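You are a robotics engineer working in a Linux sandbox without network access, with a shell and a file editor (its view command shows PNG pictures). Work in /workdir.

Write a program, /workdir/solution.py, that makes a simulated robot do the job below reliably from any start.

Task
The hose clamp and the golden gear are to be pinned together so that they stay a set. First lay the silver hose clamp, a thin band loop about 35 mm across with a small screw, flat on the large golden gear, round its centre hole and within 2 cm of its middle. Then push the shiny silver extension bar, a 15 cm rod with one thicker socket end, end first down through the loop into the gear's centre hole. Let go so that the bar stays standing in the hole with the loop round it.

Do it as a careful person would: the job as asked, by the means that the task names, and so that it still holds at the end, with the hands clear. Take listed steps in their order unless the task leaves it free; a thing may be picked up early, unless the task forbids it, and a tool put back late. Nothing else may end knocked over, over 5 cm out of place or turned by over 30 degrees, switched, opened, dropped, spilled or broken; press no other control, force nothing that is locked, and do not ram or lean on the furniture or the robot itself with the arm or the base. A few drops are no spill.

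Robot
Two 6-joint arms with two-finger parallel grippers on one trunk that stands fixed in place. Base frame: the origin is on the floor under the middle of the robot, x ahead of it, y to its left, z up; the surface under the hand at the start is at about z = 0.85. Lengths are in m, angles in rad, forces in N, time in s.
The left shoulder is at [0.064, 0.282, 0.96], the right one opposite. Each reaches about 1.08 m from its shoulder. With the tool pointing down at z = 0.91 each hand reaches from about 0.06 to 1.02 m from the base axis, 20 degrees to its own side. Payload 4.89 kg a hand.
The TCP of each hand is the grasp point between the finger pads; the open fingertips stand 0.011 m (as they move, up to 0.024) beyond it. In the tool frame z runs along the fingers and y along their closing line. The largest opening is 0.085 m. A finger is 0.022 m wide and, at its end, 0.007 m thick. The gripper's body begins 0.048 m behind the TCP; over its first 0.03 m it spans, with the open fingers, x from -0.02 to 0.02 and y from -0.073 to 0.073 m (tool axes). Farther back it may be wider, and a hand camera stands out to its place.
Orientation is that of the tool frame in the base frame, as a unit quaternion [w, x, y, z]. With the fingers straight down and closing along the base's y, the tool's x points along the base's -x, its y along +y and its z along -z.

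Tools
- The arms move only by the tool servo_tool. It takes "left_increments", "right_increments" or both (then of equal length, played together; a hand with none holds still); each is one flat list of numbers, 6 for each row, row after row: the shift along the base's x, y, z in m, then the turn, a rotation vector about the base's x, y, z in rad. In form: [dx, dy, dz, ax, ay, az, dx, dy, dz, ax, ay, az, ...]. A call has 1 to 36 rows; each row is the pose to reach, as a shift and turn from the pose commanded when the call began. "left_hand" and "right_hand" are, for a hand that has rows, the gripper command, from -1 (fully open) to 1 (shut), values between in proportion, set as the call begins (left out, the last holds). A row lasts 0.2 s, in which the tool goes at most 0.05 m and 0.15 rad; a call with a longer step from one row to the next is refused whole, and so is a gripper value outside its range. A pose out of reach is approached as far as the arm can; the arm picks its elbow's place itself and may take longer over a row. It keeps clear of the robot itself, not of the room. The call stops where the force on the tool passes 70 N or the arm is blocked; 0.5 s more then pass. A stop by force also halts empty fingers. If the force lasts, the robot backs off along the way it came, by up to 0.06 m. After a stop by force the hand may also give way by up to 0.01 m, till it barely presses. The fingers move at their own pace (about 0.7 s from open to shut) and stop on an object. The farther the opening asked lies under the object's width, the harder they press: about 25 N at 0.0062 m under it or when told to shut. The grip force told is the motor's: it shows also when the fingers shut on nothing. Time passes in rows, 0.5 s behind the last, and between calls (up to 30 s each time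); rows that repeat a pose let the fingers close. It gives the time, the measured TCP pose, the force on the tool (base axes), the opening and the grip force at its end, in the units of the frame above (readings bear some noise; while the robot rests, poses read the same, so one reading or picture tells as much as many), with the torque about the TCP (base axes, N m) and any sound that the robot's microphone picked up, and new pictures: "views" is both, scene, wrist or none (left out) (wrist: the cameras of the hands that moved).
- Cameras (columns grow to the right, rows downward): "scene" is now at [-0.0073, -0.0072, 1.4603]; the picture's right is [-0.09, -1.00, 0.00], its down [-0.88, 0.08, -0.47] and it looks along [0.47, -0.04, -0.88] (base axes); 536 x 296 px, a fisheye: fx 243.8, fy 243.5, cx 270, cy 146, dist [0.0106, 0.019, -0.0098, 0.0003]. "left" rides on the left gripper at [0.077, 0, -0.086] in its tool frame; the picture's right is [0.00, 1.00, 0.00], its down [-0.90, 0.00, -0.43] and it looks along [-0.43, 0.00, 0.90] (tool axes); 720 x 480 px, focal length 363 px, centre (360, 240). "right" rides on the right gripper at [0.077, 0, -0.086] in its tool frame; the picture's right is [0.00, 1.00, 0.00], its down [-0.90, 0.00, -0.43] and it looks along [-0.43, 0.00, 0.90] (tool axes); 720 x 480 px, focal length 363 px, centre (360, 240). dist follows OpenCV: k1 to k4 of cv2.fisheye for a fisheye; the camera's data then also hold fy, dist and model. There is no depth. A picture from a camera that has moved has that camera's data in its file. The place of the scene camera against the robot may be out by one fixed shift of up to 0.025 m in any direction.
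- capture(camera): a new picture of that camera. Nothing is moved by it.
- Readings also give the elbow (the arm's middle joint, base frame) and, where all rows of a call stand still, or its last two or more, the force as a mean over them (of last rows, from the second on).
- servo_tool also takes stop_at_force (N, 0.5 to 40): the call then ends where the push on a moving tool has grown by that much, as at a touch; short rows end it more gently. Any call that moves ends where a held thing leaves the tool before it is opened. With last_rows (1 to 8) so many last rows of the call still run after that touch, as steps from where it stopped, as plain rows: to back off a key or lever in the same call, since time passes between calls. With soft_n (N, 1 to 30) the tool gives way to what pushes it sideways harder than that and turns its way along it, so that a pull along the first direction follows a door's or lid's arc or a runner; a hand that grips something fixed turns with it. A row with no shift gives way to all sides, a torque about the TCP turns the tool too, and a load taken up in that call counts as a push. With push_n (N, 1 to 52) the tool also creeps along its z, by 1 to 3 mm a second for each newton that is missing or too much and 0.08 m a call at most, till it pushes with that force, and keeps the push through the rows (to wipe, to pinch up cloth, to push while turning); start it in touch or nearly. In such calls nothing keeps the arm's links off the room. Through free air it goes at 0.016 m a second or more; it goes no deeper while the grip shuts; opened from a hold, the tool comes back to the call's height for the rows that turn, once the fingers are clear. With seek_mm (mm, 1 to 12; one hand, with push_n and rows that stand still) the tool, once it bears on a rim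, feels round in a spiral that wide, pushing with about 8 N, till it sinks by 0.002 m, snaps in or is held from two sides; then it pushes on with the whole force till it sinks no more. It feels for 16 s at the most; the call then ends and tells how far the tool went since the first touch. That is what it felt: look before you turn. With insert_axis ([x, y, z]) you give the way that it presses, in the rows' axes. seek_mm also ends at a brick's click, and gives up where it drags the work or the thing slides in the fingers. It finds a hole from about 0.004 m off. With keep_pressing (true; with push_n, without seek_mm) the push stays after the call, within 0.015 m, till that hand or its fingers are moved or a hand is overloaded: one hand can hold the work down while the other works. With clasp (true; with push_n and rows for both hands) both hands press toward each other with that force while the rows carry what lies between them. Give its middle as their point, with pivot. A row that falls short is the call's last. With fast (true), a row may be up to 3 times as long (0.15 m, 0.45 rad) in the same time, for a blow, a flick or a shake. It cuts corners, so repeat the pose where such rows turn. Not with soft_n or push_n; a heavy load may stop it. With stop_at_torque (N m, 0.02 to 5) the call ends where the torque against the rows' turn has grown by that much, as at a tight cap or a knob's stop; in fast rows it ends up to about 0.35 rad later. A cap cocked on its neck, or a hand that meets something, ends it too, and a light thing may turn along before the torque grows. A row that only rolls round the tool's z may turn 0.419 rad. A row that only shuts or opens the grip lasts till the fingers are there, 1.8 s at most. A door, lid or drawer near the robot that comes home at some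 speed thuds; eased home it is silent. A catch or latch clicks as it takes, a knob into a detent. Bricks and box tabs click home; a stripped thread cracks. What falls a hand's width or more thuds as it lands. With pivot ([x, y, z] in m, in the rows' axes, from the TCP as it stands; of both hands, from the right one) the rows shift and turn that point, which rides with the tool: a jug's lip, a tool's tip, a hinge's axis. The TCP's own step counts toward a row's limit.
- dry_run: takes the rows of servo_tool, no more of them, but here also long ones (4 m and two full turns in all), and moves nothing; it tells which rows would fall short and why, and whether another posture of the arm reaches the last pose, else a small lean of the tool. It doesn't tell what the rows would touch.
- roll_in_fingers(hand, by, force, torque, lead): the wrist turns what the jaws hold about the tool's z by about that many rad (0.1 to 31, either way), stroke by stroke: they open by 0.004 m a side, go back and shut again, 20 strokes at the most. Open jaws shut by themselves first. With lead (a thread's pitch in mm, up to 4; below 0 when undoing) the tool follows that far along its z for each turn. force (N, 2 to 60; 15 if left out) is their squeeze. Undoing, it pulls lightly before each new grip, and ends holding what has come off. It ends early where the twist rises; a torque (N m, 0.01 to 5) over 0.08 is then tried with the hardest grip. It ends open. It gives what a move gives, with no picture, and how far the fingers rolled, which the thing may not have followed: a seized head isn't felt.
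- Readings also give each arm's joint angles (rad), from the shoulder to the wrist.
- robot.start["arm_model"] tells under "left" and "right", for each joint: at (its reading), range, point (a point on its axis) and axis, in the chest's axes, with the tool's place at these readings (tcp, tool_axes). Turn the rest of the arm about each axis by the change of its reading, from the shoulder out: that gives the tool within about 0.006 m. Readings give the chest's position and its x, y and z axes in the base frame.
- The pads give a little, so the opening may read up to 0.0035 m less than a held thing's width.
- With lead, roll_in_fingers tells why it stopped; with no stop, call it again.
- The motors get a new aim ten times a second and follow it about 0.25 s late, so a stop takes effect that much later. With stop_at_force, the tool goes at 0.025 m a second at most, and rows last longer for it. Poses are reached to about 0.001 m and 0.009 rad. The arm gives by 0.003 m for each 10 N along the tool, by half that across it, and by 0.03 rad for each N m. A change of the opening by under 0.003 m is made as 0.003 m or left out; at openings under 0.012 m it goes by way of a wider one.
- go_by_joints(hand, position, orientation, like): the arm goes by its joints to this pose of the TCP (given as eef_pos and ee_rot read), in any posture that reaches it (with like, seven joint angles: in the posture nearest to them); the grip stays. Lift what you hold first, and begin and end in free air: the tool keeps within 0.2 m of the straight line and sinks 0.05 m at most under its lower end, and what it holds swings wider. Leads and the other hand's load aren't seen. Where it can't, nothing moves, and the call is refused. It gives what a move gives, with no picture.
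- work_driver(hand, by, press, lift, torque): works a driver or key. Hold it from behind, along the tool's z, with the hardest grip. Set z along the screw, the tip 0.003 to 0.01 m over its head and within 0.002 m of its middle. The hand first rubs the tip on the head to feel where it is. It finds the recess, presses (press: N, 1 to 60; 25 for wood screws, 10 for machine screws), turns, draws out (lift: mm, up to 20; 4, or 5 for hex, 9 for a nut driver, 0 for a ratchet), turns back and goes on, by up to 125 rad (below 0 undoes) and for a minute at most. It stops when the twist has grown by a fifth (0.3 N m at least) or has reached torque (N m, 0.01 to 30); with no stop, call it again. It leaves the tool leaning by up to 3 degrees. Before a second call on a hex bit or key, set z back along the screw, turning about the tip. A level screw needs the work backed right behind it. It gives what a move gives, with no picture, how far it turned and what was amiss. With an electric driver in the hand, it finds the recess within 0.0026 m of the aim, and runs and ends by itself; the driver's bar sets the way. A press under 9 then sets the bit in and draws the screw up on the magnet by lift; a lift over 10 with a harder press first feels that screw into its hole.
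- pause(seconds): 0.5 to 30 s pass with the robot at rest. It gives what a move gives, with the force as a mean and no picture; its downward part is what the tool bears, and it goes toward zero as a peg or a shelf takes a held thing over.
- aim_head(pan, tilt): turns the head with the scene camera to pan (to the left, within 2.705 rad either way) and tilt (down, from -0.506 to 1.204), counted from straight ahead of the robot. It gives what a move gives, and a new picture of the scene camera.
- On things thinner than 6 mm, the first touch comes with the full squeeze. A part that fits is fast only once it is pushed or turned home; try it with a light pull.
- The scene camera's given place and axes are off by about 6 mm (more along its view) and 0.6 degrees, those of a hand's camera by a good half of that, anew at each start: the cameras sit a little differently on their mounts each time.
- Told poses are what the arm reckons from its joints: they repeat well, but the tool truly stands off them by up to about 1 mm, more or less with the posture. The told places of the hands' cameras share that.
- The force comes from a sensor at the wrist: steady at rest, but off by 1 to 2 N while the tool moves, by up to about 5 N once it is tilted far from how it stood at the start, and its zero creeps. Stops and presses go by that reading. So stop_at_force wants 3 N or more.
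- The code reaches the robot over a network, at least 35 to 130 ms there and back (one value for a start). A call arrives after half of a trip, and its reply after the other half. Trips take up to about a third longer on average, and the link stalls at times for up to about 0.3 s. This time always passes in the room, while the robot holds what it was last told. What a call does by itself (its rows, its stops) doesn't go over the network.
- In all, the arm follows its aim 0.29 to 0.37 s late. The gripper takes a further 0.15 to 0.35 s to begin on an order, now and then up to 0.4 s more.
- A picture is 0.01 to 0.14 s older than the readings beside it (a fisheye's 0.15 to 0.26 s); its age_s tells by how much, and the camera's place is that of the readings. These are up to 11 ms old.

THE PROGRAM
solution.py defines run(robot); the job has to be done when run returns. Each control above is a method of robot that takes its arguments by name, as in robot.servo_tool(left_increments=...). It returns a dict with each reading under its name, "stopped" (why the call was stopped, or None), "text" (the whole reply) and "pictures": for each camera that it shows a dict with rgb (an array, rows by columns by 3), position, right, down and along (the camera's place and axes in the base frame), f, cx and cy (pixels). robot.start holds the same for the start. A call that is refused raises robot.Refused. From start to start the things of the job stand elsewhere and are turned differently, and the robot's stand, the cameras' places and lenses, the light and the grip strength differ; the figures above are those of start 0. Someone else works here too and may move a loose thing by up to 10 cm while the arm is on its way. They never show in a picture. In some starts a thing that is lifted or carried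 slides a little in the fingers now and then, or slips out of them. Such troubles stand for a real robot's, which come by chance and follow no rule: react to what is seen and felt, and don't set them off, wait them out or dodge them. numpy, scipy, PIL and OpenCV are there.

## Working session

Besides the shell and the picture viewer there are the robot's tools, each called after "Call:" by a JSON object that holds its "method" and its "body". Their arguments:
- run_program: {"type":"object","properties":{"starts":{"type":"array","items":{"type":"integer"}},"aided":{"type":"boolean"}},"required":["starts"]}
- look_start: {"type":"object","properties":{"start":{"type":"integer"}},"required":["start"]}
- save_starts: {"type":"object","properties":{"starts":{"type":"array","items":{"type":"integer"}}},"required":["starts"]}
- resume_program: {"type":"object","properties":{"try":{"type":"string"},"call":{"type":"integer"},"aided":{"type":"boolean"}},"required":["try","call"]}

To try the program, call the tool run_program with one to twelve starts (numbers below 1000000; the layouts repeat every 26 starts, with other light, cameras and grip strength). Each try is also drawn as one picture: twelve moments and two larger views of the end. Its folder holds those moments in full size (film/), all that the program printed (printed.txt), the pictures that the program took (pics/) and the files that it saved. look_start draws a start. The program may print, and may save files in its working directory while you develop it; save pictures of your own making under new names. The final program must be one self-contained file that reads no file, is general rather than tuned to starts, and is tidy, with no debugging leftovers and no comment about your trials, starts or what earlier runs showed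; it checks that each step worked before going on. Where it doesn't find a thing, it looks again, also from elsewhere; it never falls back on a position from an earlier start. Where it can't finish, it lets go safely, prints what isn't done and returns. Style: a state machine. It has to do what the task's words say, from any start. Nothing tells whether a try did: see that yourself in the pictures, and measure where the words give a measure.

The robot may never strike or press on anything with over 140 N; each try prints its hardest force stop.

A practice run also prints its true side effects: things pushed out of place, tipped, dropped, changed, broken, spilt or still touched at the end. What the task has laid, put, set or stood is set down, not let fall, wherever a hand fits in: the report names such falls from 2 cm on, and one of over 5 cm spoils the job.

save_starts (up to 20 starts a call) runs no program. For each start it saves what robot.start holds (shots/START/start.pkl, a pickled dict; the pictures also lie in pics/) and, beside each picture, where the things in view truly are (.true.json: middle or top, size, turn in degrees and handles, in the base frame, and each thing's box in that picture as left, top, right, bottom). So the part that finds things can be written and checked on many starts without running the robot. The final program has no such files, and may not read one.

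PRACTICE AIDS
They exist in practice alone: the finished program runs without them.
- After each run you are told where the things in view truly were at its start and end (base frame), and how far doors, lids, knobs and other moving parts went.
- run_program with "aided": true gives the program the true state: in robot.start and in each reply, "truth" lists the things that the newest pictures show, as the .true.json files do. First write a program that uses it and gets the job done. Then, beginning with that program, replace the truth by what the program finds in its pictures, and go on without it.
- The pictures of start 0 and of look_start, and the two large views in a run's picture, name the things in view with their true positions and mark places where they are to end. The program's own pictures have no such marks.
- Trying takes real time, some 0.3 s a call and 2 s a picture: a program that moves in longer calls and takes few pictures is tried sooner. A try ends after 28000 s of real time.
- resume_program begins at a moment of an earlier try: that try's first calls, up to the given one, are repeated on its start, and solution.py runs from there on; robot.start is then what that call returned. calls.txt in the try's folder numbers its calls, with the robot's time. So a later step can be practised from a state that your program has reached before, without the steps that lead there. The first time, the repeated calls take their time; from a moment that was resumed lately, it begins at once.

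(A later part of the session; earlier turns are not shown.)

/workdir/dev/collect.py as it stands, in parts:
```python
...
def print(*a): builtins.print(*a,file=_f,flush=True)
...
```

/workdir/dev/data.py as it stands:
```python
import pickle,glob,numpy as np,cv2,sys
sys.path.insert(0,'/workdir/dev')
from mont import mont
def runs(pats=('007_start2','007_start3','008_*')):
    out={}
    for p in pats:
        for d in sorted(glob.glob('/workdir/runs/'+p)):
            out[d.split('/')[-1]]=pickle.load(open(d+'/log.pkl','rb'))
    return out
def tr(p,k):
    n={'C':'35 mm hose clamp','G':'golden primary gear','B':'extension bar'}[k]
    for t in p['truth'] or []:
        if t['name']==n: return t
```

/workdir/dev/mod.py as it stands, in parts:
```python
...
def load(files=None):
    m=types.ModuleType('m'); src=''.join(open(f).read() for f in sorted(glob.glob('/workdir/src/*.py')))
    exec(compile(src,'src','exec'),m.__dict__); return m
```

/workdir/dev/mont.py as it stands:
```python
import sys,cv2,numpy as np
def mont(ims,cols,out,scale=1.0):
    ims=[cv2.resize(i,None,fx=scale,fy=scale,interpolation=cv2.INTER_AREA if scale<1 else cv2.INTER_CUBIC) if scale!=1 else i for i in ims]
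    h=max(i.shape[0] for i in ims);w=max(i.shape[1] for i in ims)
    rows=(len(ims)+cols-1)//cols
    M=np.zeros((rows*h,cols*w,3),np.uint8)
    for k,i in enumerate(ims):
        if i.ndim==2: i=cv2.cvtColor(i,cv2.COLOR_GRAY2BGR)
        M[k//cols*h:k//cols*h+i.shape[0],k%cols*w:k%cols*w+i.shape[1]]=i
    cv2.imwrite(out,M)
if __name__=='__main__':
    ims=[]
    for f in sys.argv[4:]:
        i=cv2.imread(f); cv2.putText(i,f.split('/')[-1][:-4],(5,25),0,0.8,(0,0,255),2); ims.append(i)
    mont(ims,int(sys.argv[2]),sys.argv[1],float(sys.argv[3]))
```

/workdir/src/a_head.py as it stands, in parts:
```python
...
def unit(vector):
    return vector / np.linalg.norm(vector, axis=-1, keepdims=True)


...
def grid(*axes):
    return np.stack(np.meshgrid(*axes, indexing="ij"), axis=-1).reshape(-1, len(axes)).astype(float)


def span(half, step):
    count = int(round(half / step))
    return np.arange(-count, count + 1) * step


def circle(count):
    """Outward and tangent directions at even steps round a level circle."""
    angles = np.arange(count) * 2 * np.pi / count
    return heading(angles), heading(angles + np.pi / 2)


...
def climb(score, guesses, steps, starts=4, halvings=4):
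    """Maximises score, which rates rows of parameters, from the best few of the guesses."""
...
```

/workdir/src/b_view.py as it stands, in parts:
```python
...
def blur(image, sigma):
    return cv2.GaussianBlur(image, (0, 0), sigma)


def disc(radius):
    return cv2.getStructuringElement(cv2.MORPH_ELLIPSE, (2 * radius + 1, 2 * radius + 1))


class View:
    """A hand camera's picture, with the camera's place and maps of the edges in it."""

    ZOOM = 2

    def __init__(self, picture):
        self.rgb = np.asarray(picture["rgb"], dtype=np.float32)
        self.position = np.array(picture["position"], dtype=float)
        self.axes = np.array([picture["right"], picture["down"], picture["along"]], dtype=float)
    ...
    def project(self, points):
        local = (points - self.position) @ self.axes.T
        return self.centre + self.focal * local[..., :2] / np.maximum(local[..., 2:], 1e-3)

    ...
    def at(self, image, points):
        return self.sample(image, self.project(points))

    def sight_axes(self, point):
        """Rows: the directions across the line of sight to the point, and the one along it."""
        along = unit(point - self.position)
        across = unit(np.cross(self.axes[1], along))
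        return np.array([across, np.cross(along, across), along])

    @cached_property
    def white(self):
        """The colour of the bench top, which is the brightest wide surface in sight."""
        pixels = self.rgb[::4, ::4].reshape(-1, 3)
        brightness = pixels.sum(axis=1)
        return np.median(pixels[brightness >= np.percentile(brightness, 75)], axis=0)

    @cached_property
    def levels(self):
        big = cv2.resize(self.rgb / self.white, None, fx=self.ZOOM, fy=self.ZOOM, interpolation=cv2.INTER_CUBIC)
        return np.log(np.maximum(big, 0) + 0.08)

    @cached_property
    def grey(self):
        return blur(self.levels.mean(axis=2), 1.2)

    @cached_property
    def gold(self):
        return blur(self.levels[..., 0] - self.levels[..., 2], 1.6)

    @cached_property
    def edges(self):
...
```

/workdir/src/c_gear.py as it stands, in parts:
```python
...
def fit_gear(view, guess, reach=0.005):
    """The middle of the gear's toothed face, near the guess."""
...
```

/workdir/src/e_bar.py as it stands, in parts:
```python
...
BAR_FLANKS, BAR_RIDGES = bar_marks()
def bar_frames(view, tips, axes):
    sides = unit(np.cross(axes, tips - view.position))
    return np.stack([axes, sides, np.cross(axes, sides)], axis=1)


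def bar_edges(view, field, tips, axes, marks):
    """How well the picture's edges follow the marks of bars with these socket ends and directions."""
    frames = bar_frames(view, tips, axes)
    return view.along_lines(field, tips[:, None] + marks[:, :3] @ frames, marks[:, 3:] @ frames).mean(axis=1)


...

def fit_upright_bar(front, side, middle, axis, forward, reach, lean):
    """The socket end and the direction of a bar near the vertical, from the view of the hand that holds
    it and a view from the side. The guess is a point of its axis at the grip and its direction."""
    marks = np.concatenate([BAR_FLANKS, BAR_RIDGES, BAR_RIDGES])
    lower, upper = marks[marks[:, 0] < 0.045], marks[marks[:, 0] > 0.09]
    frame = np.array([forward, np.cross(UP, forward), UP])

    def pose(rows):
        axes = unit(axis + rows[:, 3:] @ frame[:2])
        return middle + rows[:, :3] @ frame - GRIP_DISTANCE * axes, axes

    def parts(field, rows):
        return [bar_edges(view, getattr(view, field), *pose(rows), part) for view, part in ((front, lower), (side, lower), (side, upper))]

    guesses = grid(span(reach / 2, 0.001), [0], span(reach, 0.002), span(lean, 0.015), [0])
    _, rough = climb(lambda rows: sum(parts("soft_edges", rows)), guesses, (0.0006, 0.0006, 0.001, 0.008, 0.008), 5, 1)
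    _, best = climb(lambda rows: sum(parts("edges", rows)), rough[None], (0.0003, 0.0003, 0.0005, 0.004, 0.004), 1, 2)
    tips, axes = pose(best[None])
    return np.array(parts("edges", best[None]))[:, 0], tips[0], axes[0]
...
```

View /tmp/a.png

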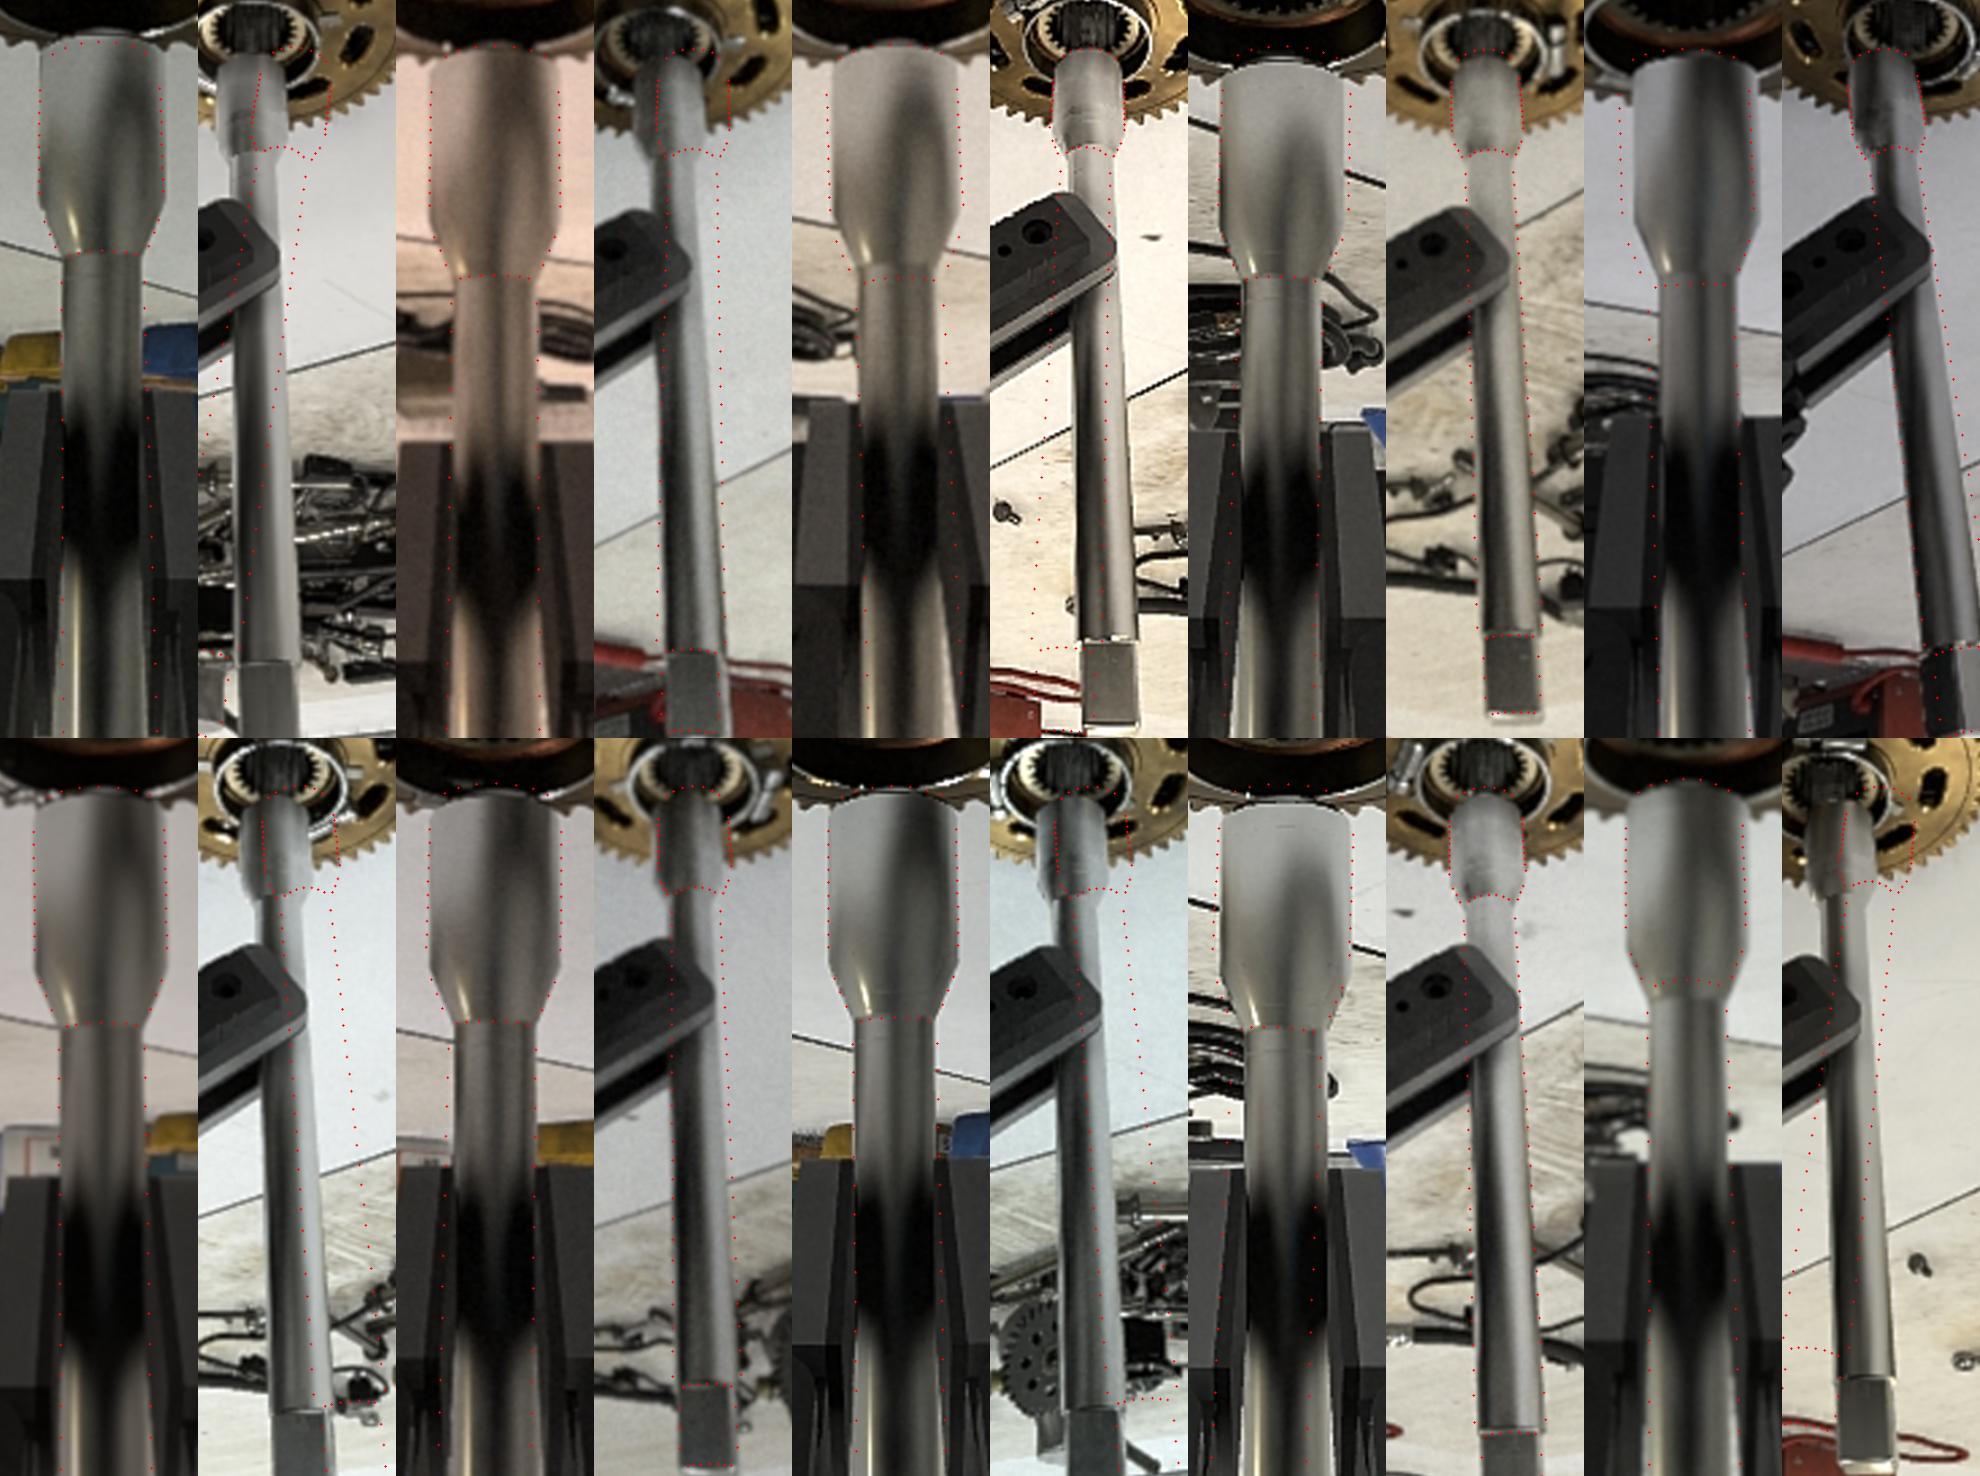

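```bash
cd /workdir && python - <<'E'
s=open('src/b_view.py').read()
a=s.index('    @cached_property\n    def edges'); b=s.index('    @cached_property\n    def soft_edges')
s=s[:a]+'''    @cached_property
    def edges(self):
        return edge_field((self.grey, 0.7 * self.gold), 0.0125)

    @cached_property
    def outlines(self):
        """Like the edges, but blind to the smooth shading on a polished surface."""
        return edge_field([channel - blur(channel, HP) for channel in (self.grey, 0.7 * self.gold)], FL)

    @cached_property
    def soft_outlines(self):
        return blur(self.outlines, 2.0)

'''+s[b:]
s=s.replace('''def disc(radius):
    return cv2.getStructuringElement(cv2.MORPH_ELLIPSE, (2 * radius + 1, 2 * radius + 1))
''','''def edge_field(channels, faint):
    """Edge strength, scaled to the strongest edge nearby, as a vector at twice the edge's angle."""
    field, energy = 0, 0
    for channel in channels:
        gx, gy = (cv2.Sobel(channel, cv2.CV_32F, *order, scale=1 / 8) for order in ((1, 0), (0, 1)))
        field = field + np.dstack([gx * gx - gy * gy, 2 * gx * gy])
        energy = energy + gx * gx + gy * gy
    strongest = cv2.dilate(energy, cv2.getStructuringElement(cv2.MORPH_ELLIPSE, (9, 9)))
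    return field / (blur(strongest, 2.0) + faint ** 2)[..., None]
HP, FL = 2.0, 0.005
''')
open('src/b_view.py','w').write(s)
s=open('src/e_bar.py').read().replace('parts("soft_edges"','parts("soft_outlines"').replace('parts("edges"','parts("outlines"');open('src/e_bar.py','w').write(s)
E
cat > /tmp/vo.py <<'E'
import sys,time,json; sys.path.insert(0,'/workdir/dev')
from data import *; import mod; m=mod.load()
ims=[]
for n,L in runs().items():
    T={p['tag']:p for p in L}
    if 'side18' not in T or n.endswith('11'): continue
    for p in (T['bar18'],T['side18']):
        v=m.View(p); c=(v.project(np.array(tr(p,'B')['centre'])-0.075*m.UP)*2).astype(int)
        f=v.outlines[max(c[1]-50,0):max(c[1]-50,0)+540,c[0]-70:c[0]+70]
        ims.append((np.dstack([f[...,0],np.abs(f[...,1])*0.7+f[...,0].clip(0,1),-f[...,0]]).clip(0,1)*255).astype(np.uint8))
mont(ims,10,'/tmp/a.png',1.4)
E
python /tmp/vo.py; cp /tmp/a.png /tmp/b.png; python dev/t_up.py
```

```text
start2   [0.28 0.18 0.25] [ 0.8  0.9 -0.7] [1.3 0.5] 90 [-0.8  0.3 18.3] 0.3
start3   [0.21 0.19 0.35] [ 2.4 -0.2 -1.3] [ 1.3 -0.3] 90 [ 2.   0.5 16.7] 0.3
start1   [0.24 0.21 0.3 ] [-0.6 -0.4 -0.2] [1.3 1. ] 92 [-0.4  0.6 18.8] 0.3
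start12  [0.17 0.24 0.33] [ 1.9 -1.  -1.2] [ 1.7 -1.3] 90 [ 0.4  1.5 16.9] 0.3
start13  [0.2  0.15 0.23] [ 0.9 -1.1 -1.6] [ 5.9 -1.8] 87 [-6.8  1.2 17.8] 0.3
start4   [0.36 0.07 0.17] [ 4.7  1.3 -2.1] [-1.3  0.8] 90 [ 5.6 -0.4 17.9] 0.3
start5   [0.21 0.15 0.25] [ 3.4 -0.5 -1.5] [ 1.4 -0.8] 90 [ 0.2  0.7 18.5] 0.3
start6   [0.44 0.09 0.09] [ 4.9  1.6 -2.1] [-0.2  1. ] 90 [ 5.1  0.3 17.9] 0.3
start7   [0.19 0.22 0.22] [ 1.8  1.6 -0.1] [1.2 1.7] 90 [ 0.3 -0.7 19.9] 0.3
start8   [0.3  0.13 0.34] [ 1.4  1.  -1.2] [1.  0.6] 90 [ 2.9  0.6 14.8] 0.3
```

View /tmp/b.png

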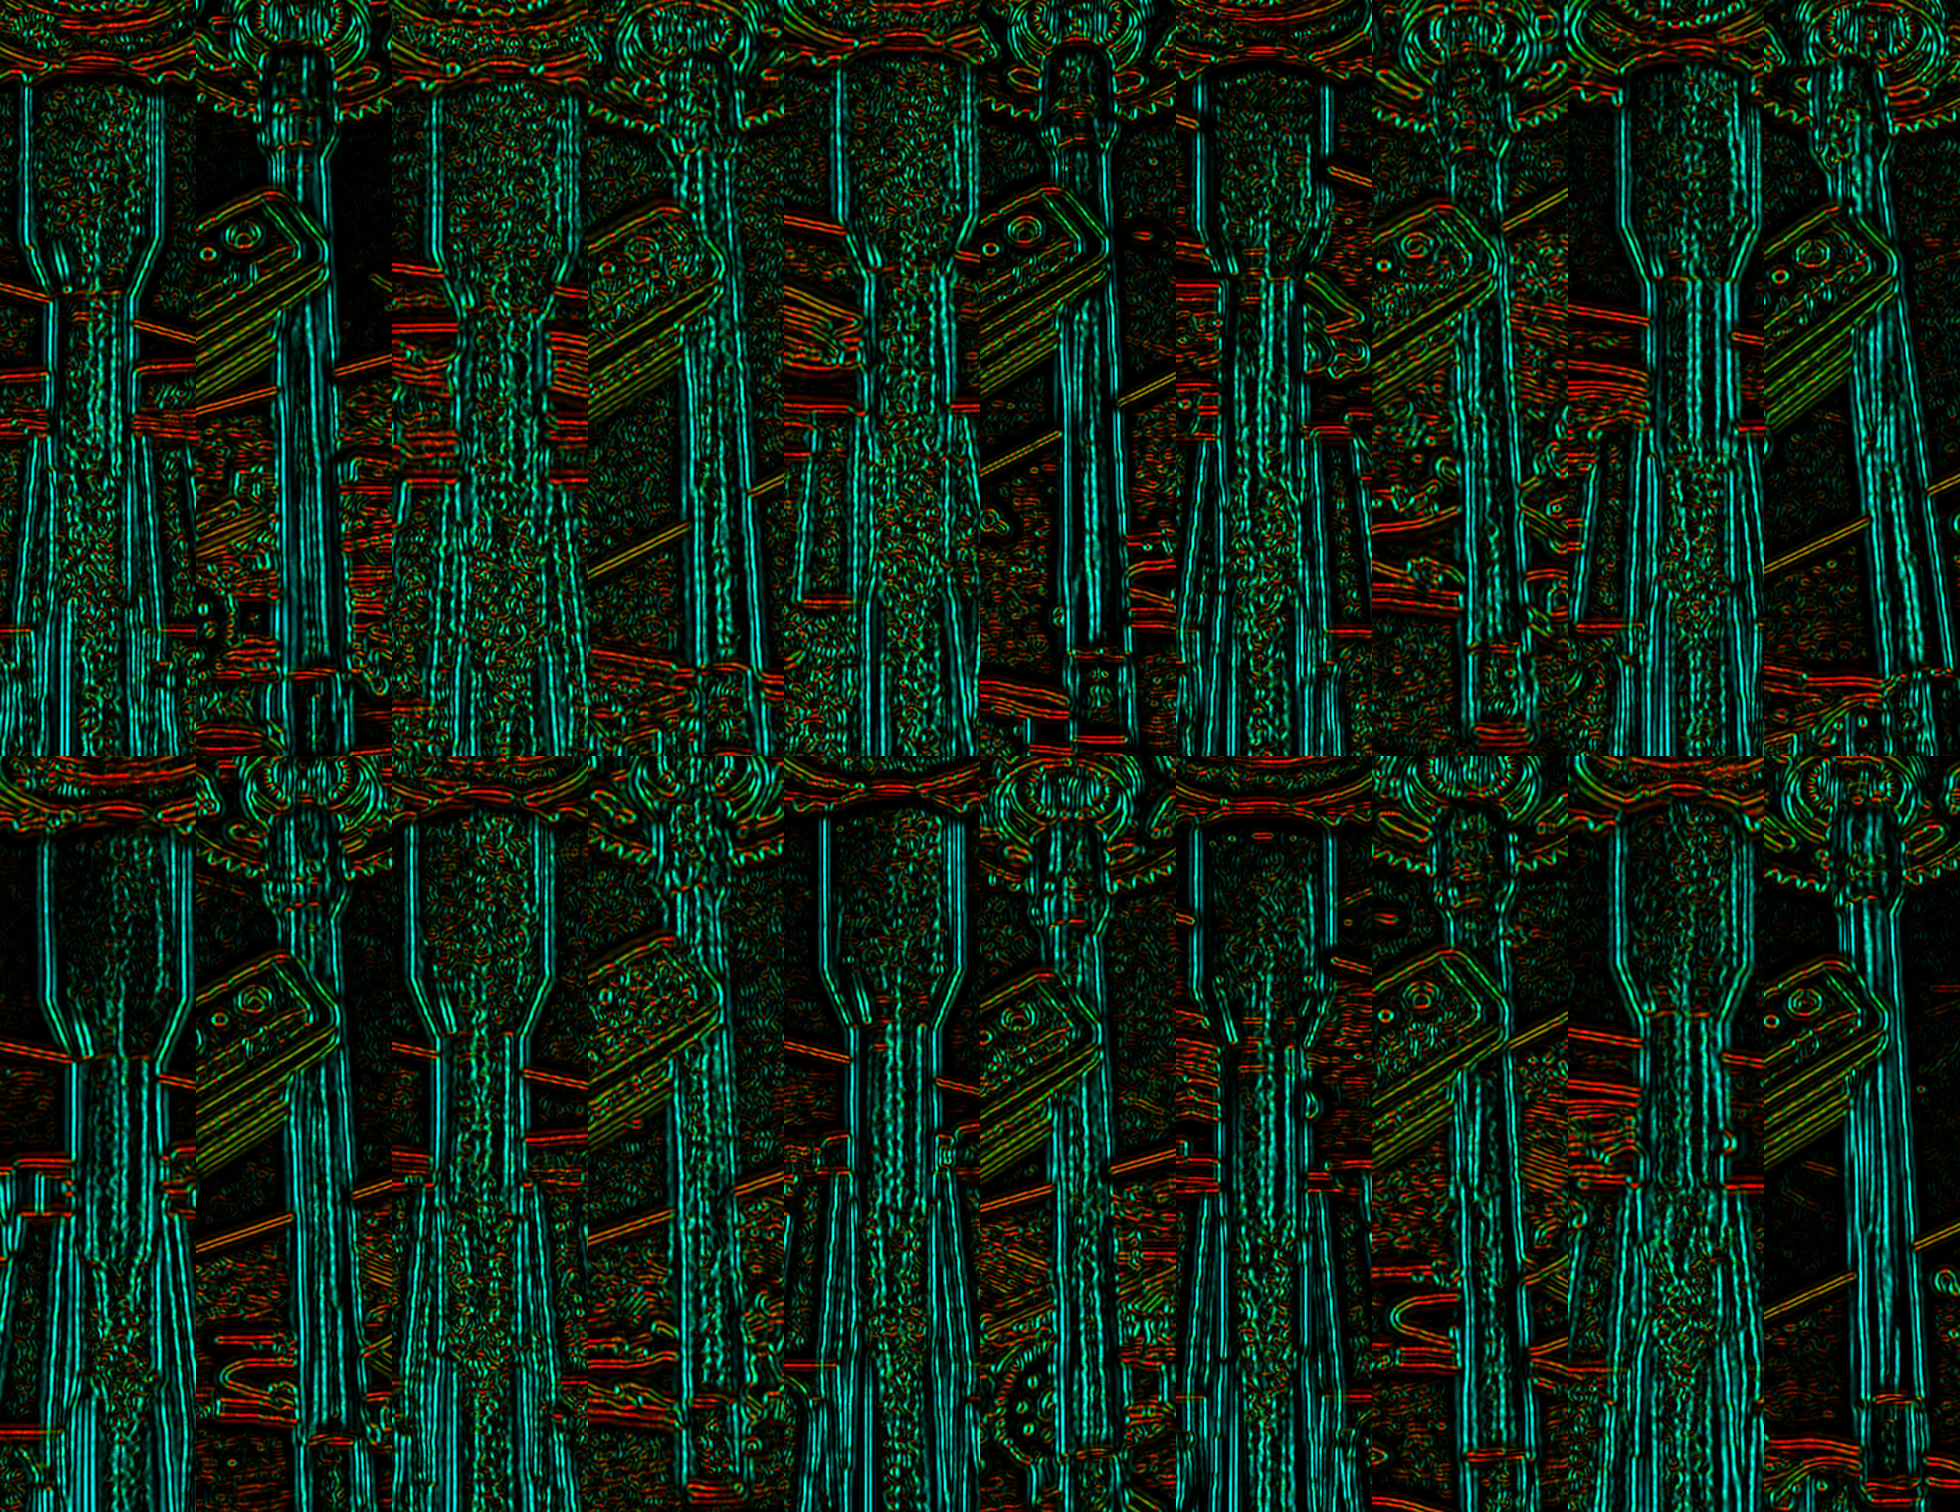

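```bash
cd /workdir && python - <<'E'
s=open('src/b_view.py').read()
a=s.index('    @cached_property\n    def edges'); b=s.index('    @cached_property\n    def soft_edges')
s=s[:a]+'''    @cached_property
    def upright(self):
        """The picture smoothed along its columns, which brings out the faint sides of an upright bar."""
        return cv2.GaussianBlur(self.levels, (0, 0), sigmaX=0.8, sigmaY=4.0)

    @cached_property
    def edges(self):
        """Edge strength, scaled to the strongest edge nearby, as a vector at twice the edge's angle."""
        field, energy = 0, 0
        for channel in (self.grey, 0.7 * self.gold):
            gx, gy = (cv2.Sobel(channel, cv2.CV_32F, *order, scale=self.ZOOM / 8) for order in ((1, 0), (0, 1)))
            field = field + np.dstack([gx * gx - gy * gy, 2 * gx * gy])
            energy = energy + gx * gx + gy * gy
        strongest = cv2.dilate(energy, cv2.getStructuringElement(cv2.MORPH_ELLIPSE, (9, 9)))
        return field / (blur(strongest, 2.0) + 0.025 ** 2)[..., None]

'''+s[b:]
a=s.index('def edge_field'); b=s.index('class View')
s=s[:a]+s[b:]
s=s.replace('''    @cached_property
    def upright(self):
        """The picture smoothed along its columns, which brings out the faint sides of an upright bar."""
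        return cv2.GaussianBlur(self.levels, (0, 0), sigmaX=0.8, sigmaY=4.0)
''','''    @cached_property
    def flanks(self):
        """How much each place looks like the left and like the right side of an upright thing:
        a step along the row, with a quiet background beyond it."""
        smooth = cv2.GaussianBlur(self.levels[..., 2], (0, 0), sigmaX=0.8, sigmaY=SY)
        maps = []
        for outward in (-1, 1):
            inside, *outside = (np.roll(smooth, -outward * shift, axis=1) for shift in OFF)
            step = outside[0] - inside
            maps.append(np.sqrt(np.maximum(step, -NEG * step) + 0.01) - RW * np.sqrt(np.ptp(outside, axis=0) + 0.01))
        return maps
''')+'SY,OFF,NEG,RW=4.0,(-2,2,5,8,11,14),0.5,0.7\n'
open('src/b_view.py','w').write(s)
s=open('src/e_bar.py').read()
s=s[:s.index('def fit_upright_bar')]+'''def bar_outline(view, tips, axes, low, high):
    """How well the picture shows a stretch of these bars, which run along its columns."""
    flanks, ridges = (marks[(marks[:, 0] >= low) & (marks[:, 0] <= high)] for marks in (BAR_FLANKS, BAR_RIDGES))
    frames = bar_frames(view, tips, axes)
    rightward = np.sign(flanks[:, 1] * (frames[0, 1] @ view.axes[0]))
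    sides = [view.at(image, tips[:, None] + flanks[rightward == sign, :3] @ frames).mean(axis=1)
             for image, sign in zip(view.flanks, (-1, 1))]
    return sum(sides) + RG * bar_edges(view, view.soft_edges, tips, axes, ridges)
RG=0.3

def fit_upright_bar(front, side, middle, axis, forward, reach, lean):
    """The socket end and the direction of a bar near the vertical, from the view of the hand that holds
    it and a view from the side. The guess is a point of its axis at the grip and its direction."""
    frame = np.array([forward, np.cross(UP, forward), UP])

    def pose(rows):
        axes = unit(axis + rows[:, 3:] @ frame[:2])
        return middle + rows[:, :3] @ frame - GRIP_DISTANCE * axes, axes

    def parts(rows):
        return [bar_outline(view, *pose(rows), low, high) for view, low, high in ((front, 0, 0.045), (side, 0, 0.045), (side, 0.09, BAR_LENGTH))]

    guesses = grid(span(reach / 2, 0.001), span(0.002,0.001), span(reach, 0.002), span(lean, 0.015), [0])
    _, best = climb(lambda rows: sum(parts(rows)), guesses, (0.0005, 0.0005, 0.001, 0.008, 0.008), 6, 2)
    tips, axes = pose(best[None])
    return np.array(parts(best[None]))[:, 0], tips[0], axes[0]
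GRIP_DISTANCE = 0.065
'''
open('src/e_bar.py','w').write(s)
E
python dev/t_up.py
```

```text
start2   [0.67 0.27 0.46] [ 0.8 -0.2 -1.2] [ 1.3 -0.2] 90 [-0.9  0.1 17.8] 0.4
start3   [0.58 0.28 0.67] [ 2.9  0.6 -1.2] [1.7 0.2] 90 [ 2.   0.6 16.8] 0.4
start1   [0.52 0.57 0.74] [-0.1 -3.6 -1.7] [ 1.6 -1.6] 92 [-0.3  0.8 17.3] 0.4
start12  [0.55 0.2  0.57] [ 2.2 -1.1 -1.3] [ 1.7 -1.3] 90 [ 0.7  1.3 16.8] 0.4
start13  [0.46 0.57 0.8 ] [ 1.3 -1.3 -1.9] [ 6.2 -1.7] 87 [-6.8  1.  17.6] 0.5
start4   [0.8  0.12 0.52] [ 3.   0.9 -1.9] [0.5 0.6] 90 [ 1.7 -0.5 18.1] 0.4
start5   [0.85 0.15 0.47] [ 3.4  0.3 -1.5] [0.7 0.5] 90 [ 1.1 -0.2 18.5] 0.4
start6   [0.71 0.37 0.48] [ 2.  -0.4 -1.6] [ 1.7 -0.8] 90 [-0.2  0.6 18.5] 0.4
start7   [0.49 0.34 0.6 ] [ 2.2 -1.  -1.9] [ 1.6 -1.1] 90 [ 0.1  0.5 18.1] 0.4
start8   [0.51 0.27 0.89] [ 1.9 -1.6 -1.9] [ 1.3 -1.5] 90 [ 3.   0.7 14.1] 0.5
```

View /tmp/a.png

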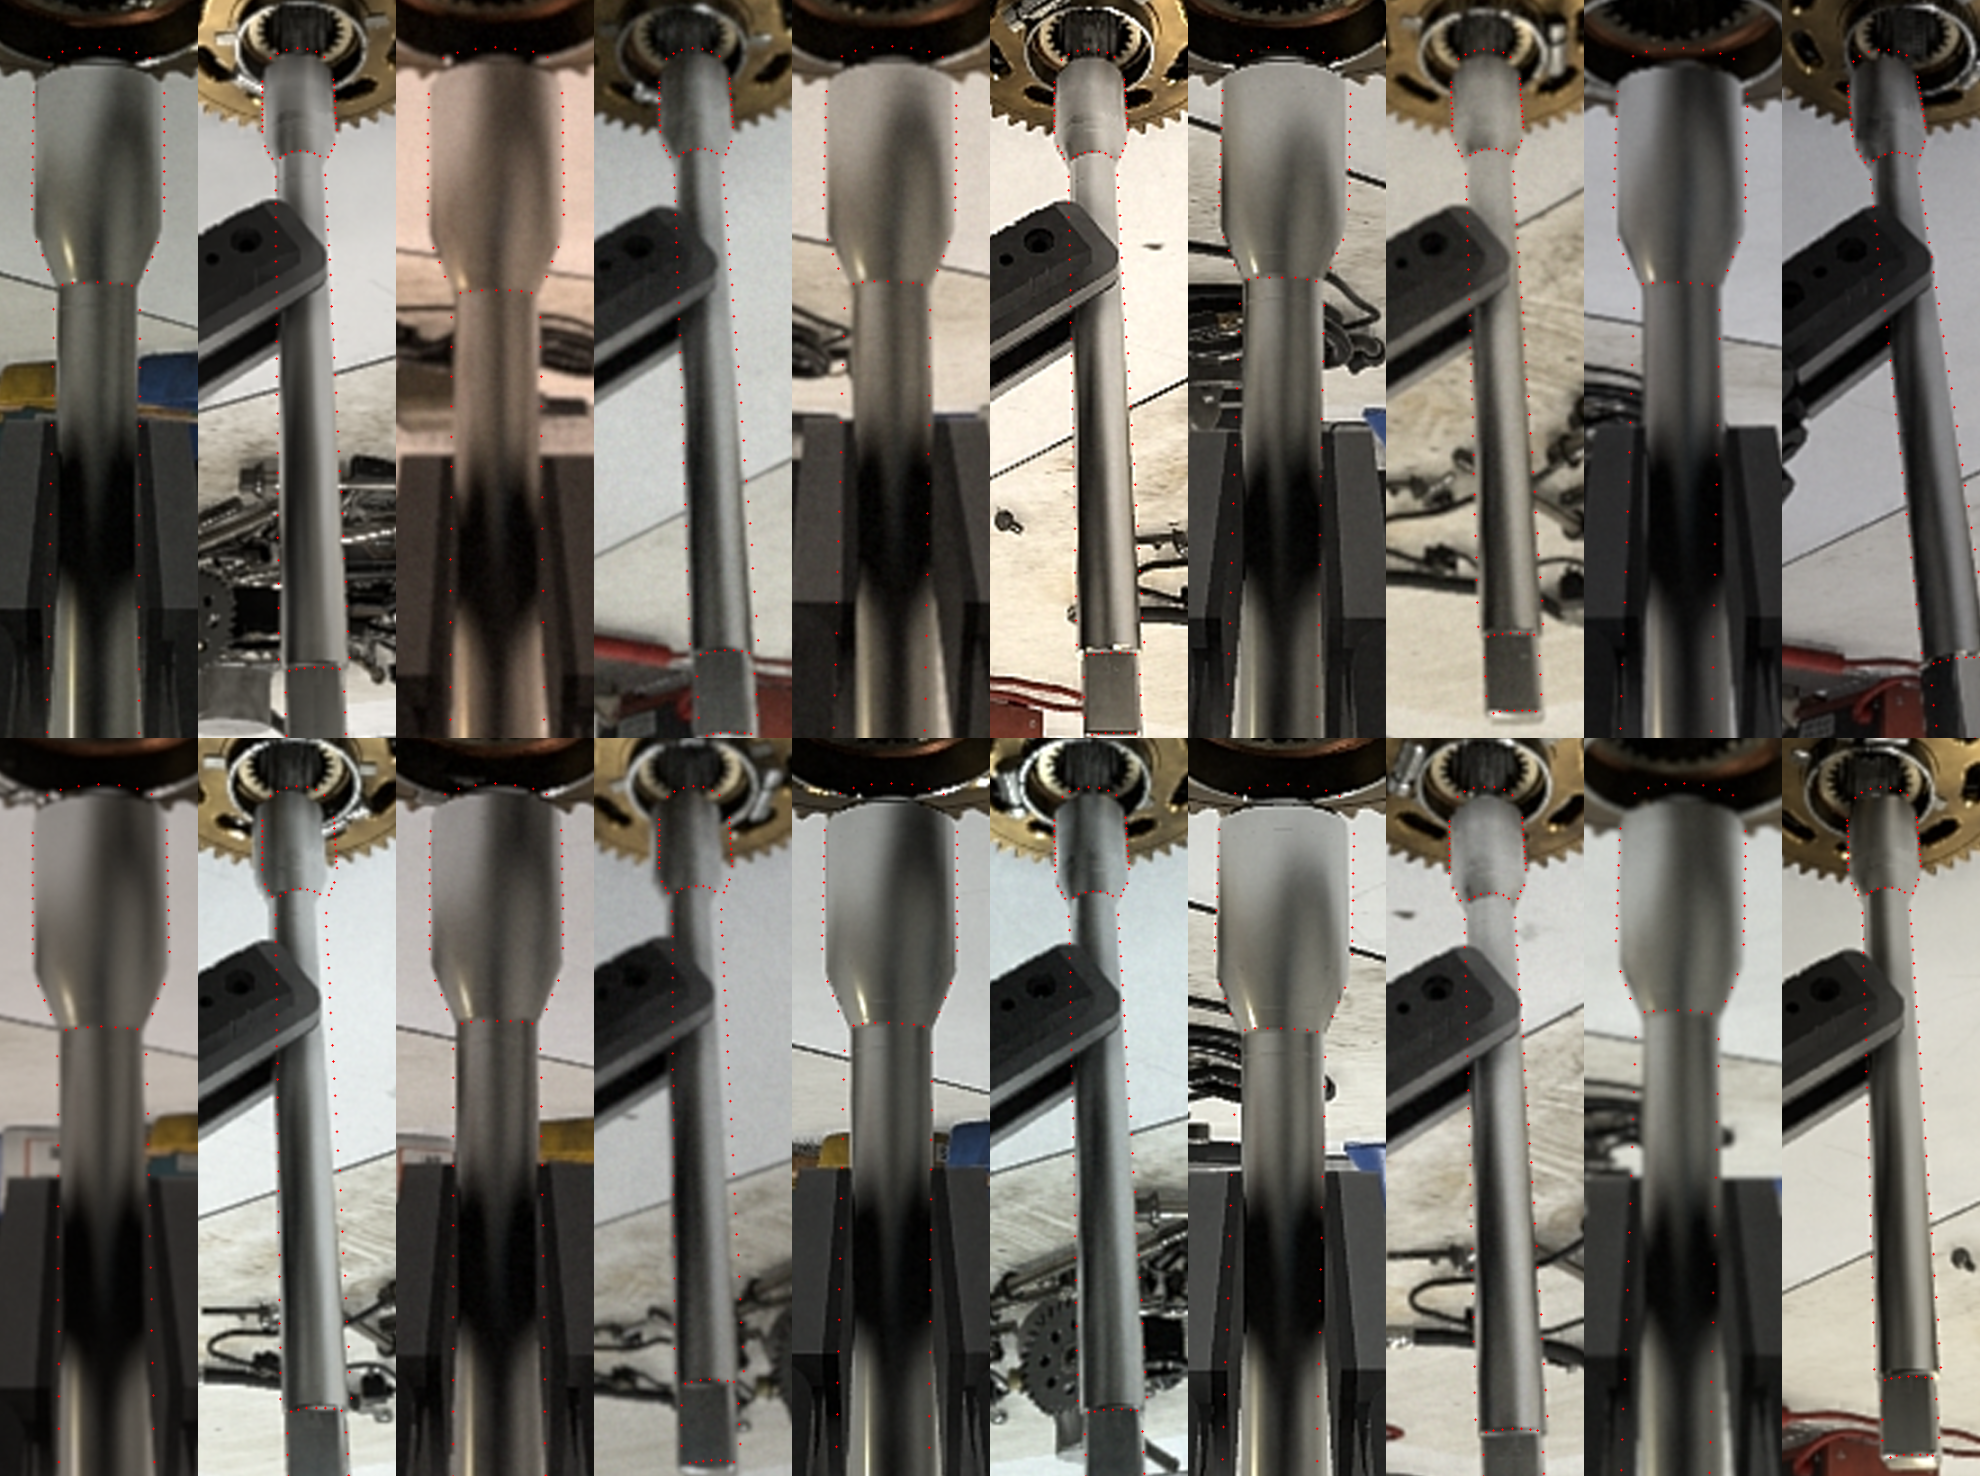

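```bash
cd /workdir && cat > dev/prof.py <<'E'
import sys,time,json; sys.path.insert(0,'/workdir/dev')
from data import *; import mod; m=mod.load()
F=[];S=[]
for n,L in runs().items():
    G=np.r_[tr(L[2],'G')['centre'][:2],0.869]; T={p['tag']:p for p in L}
    if 'side18' not in T or n.endswith('11') or n.endswith('t4') or n.endswith('t5'): continue
    a,b=T['bar35'],T['side35']; V=[m.View(a),m.View(b)]
    for v,p in zip(V,(T['bar18'],T['side18'])): g=m.fit_gear(m.View(p),G,0.01); v.position+=G-g.place
    fw=m.unit(a['R'][:,2]*[1,1,0]); mid=a['p']+a['R']@[0.047,0,0.055]+0.065*m.UP
    sc,tip,ax=m.fit_upright_bar(*V,mid,m.UP,fw,0.016,0.15)
    for v,O,s1 in zip(V,(F,S),(0.05,0.16)):
        fr=m.bar_frames(v,tip[None],ax[None])[0]; y=m.span(0.013,0.0001)
        pts=tip+np.arange(-0.006,s1,0.0001)[None,:,None]*fr[0]+y[:,None,None]*fr[1]
        g=v.at(m.blur(v.grey,0.5),pts); gy,gx=np.gradient(g); O.append(np.minimum(np.hypot(gx,gy),0.03))
def fin(O):
    M=np.mean(O,0); M=(M/M.max()*255).astype(np.uint8); M=cv2.cvtColor(M,cv2.COLOR_GRAY2BGR)
    for k in range(60,M.shape[1],50): cv2.line(M,(k,126),(k,134),(0,255,0),1)
    for k in range(30,260,50): cv2.line(M,(0,k),(8,k),(0,255,0),1)
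    for mk in m.BAR_FLANKS: cv2.circle(M,(int(60+mk[0]*1e4),int(130+mk[1]*1e4)),1,(0,0,255),-1)
    return M
mont([cv2.resize(fin(F),None,fx=2.9,fy=2.9),fin(S)],1,'/tmp/a.png')
M=np.mean(F,0)
for a,b in((100,240),(400,480)):
    p=M[:,a:b].mean(1); print(np.argmax(p[:85])-130,np.argmax(p[175:])+45)
M=np.mean(S,0); p=M[:,1000:1400].mean(1); print(np.argmax(p[:85])-130,np.argmax(p[175:])+45)
E
python dev/prof.py
```

```text
-90 86
-53 55
-47 53
```

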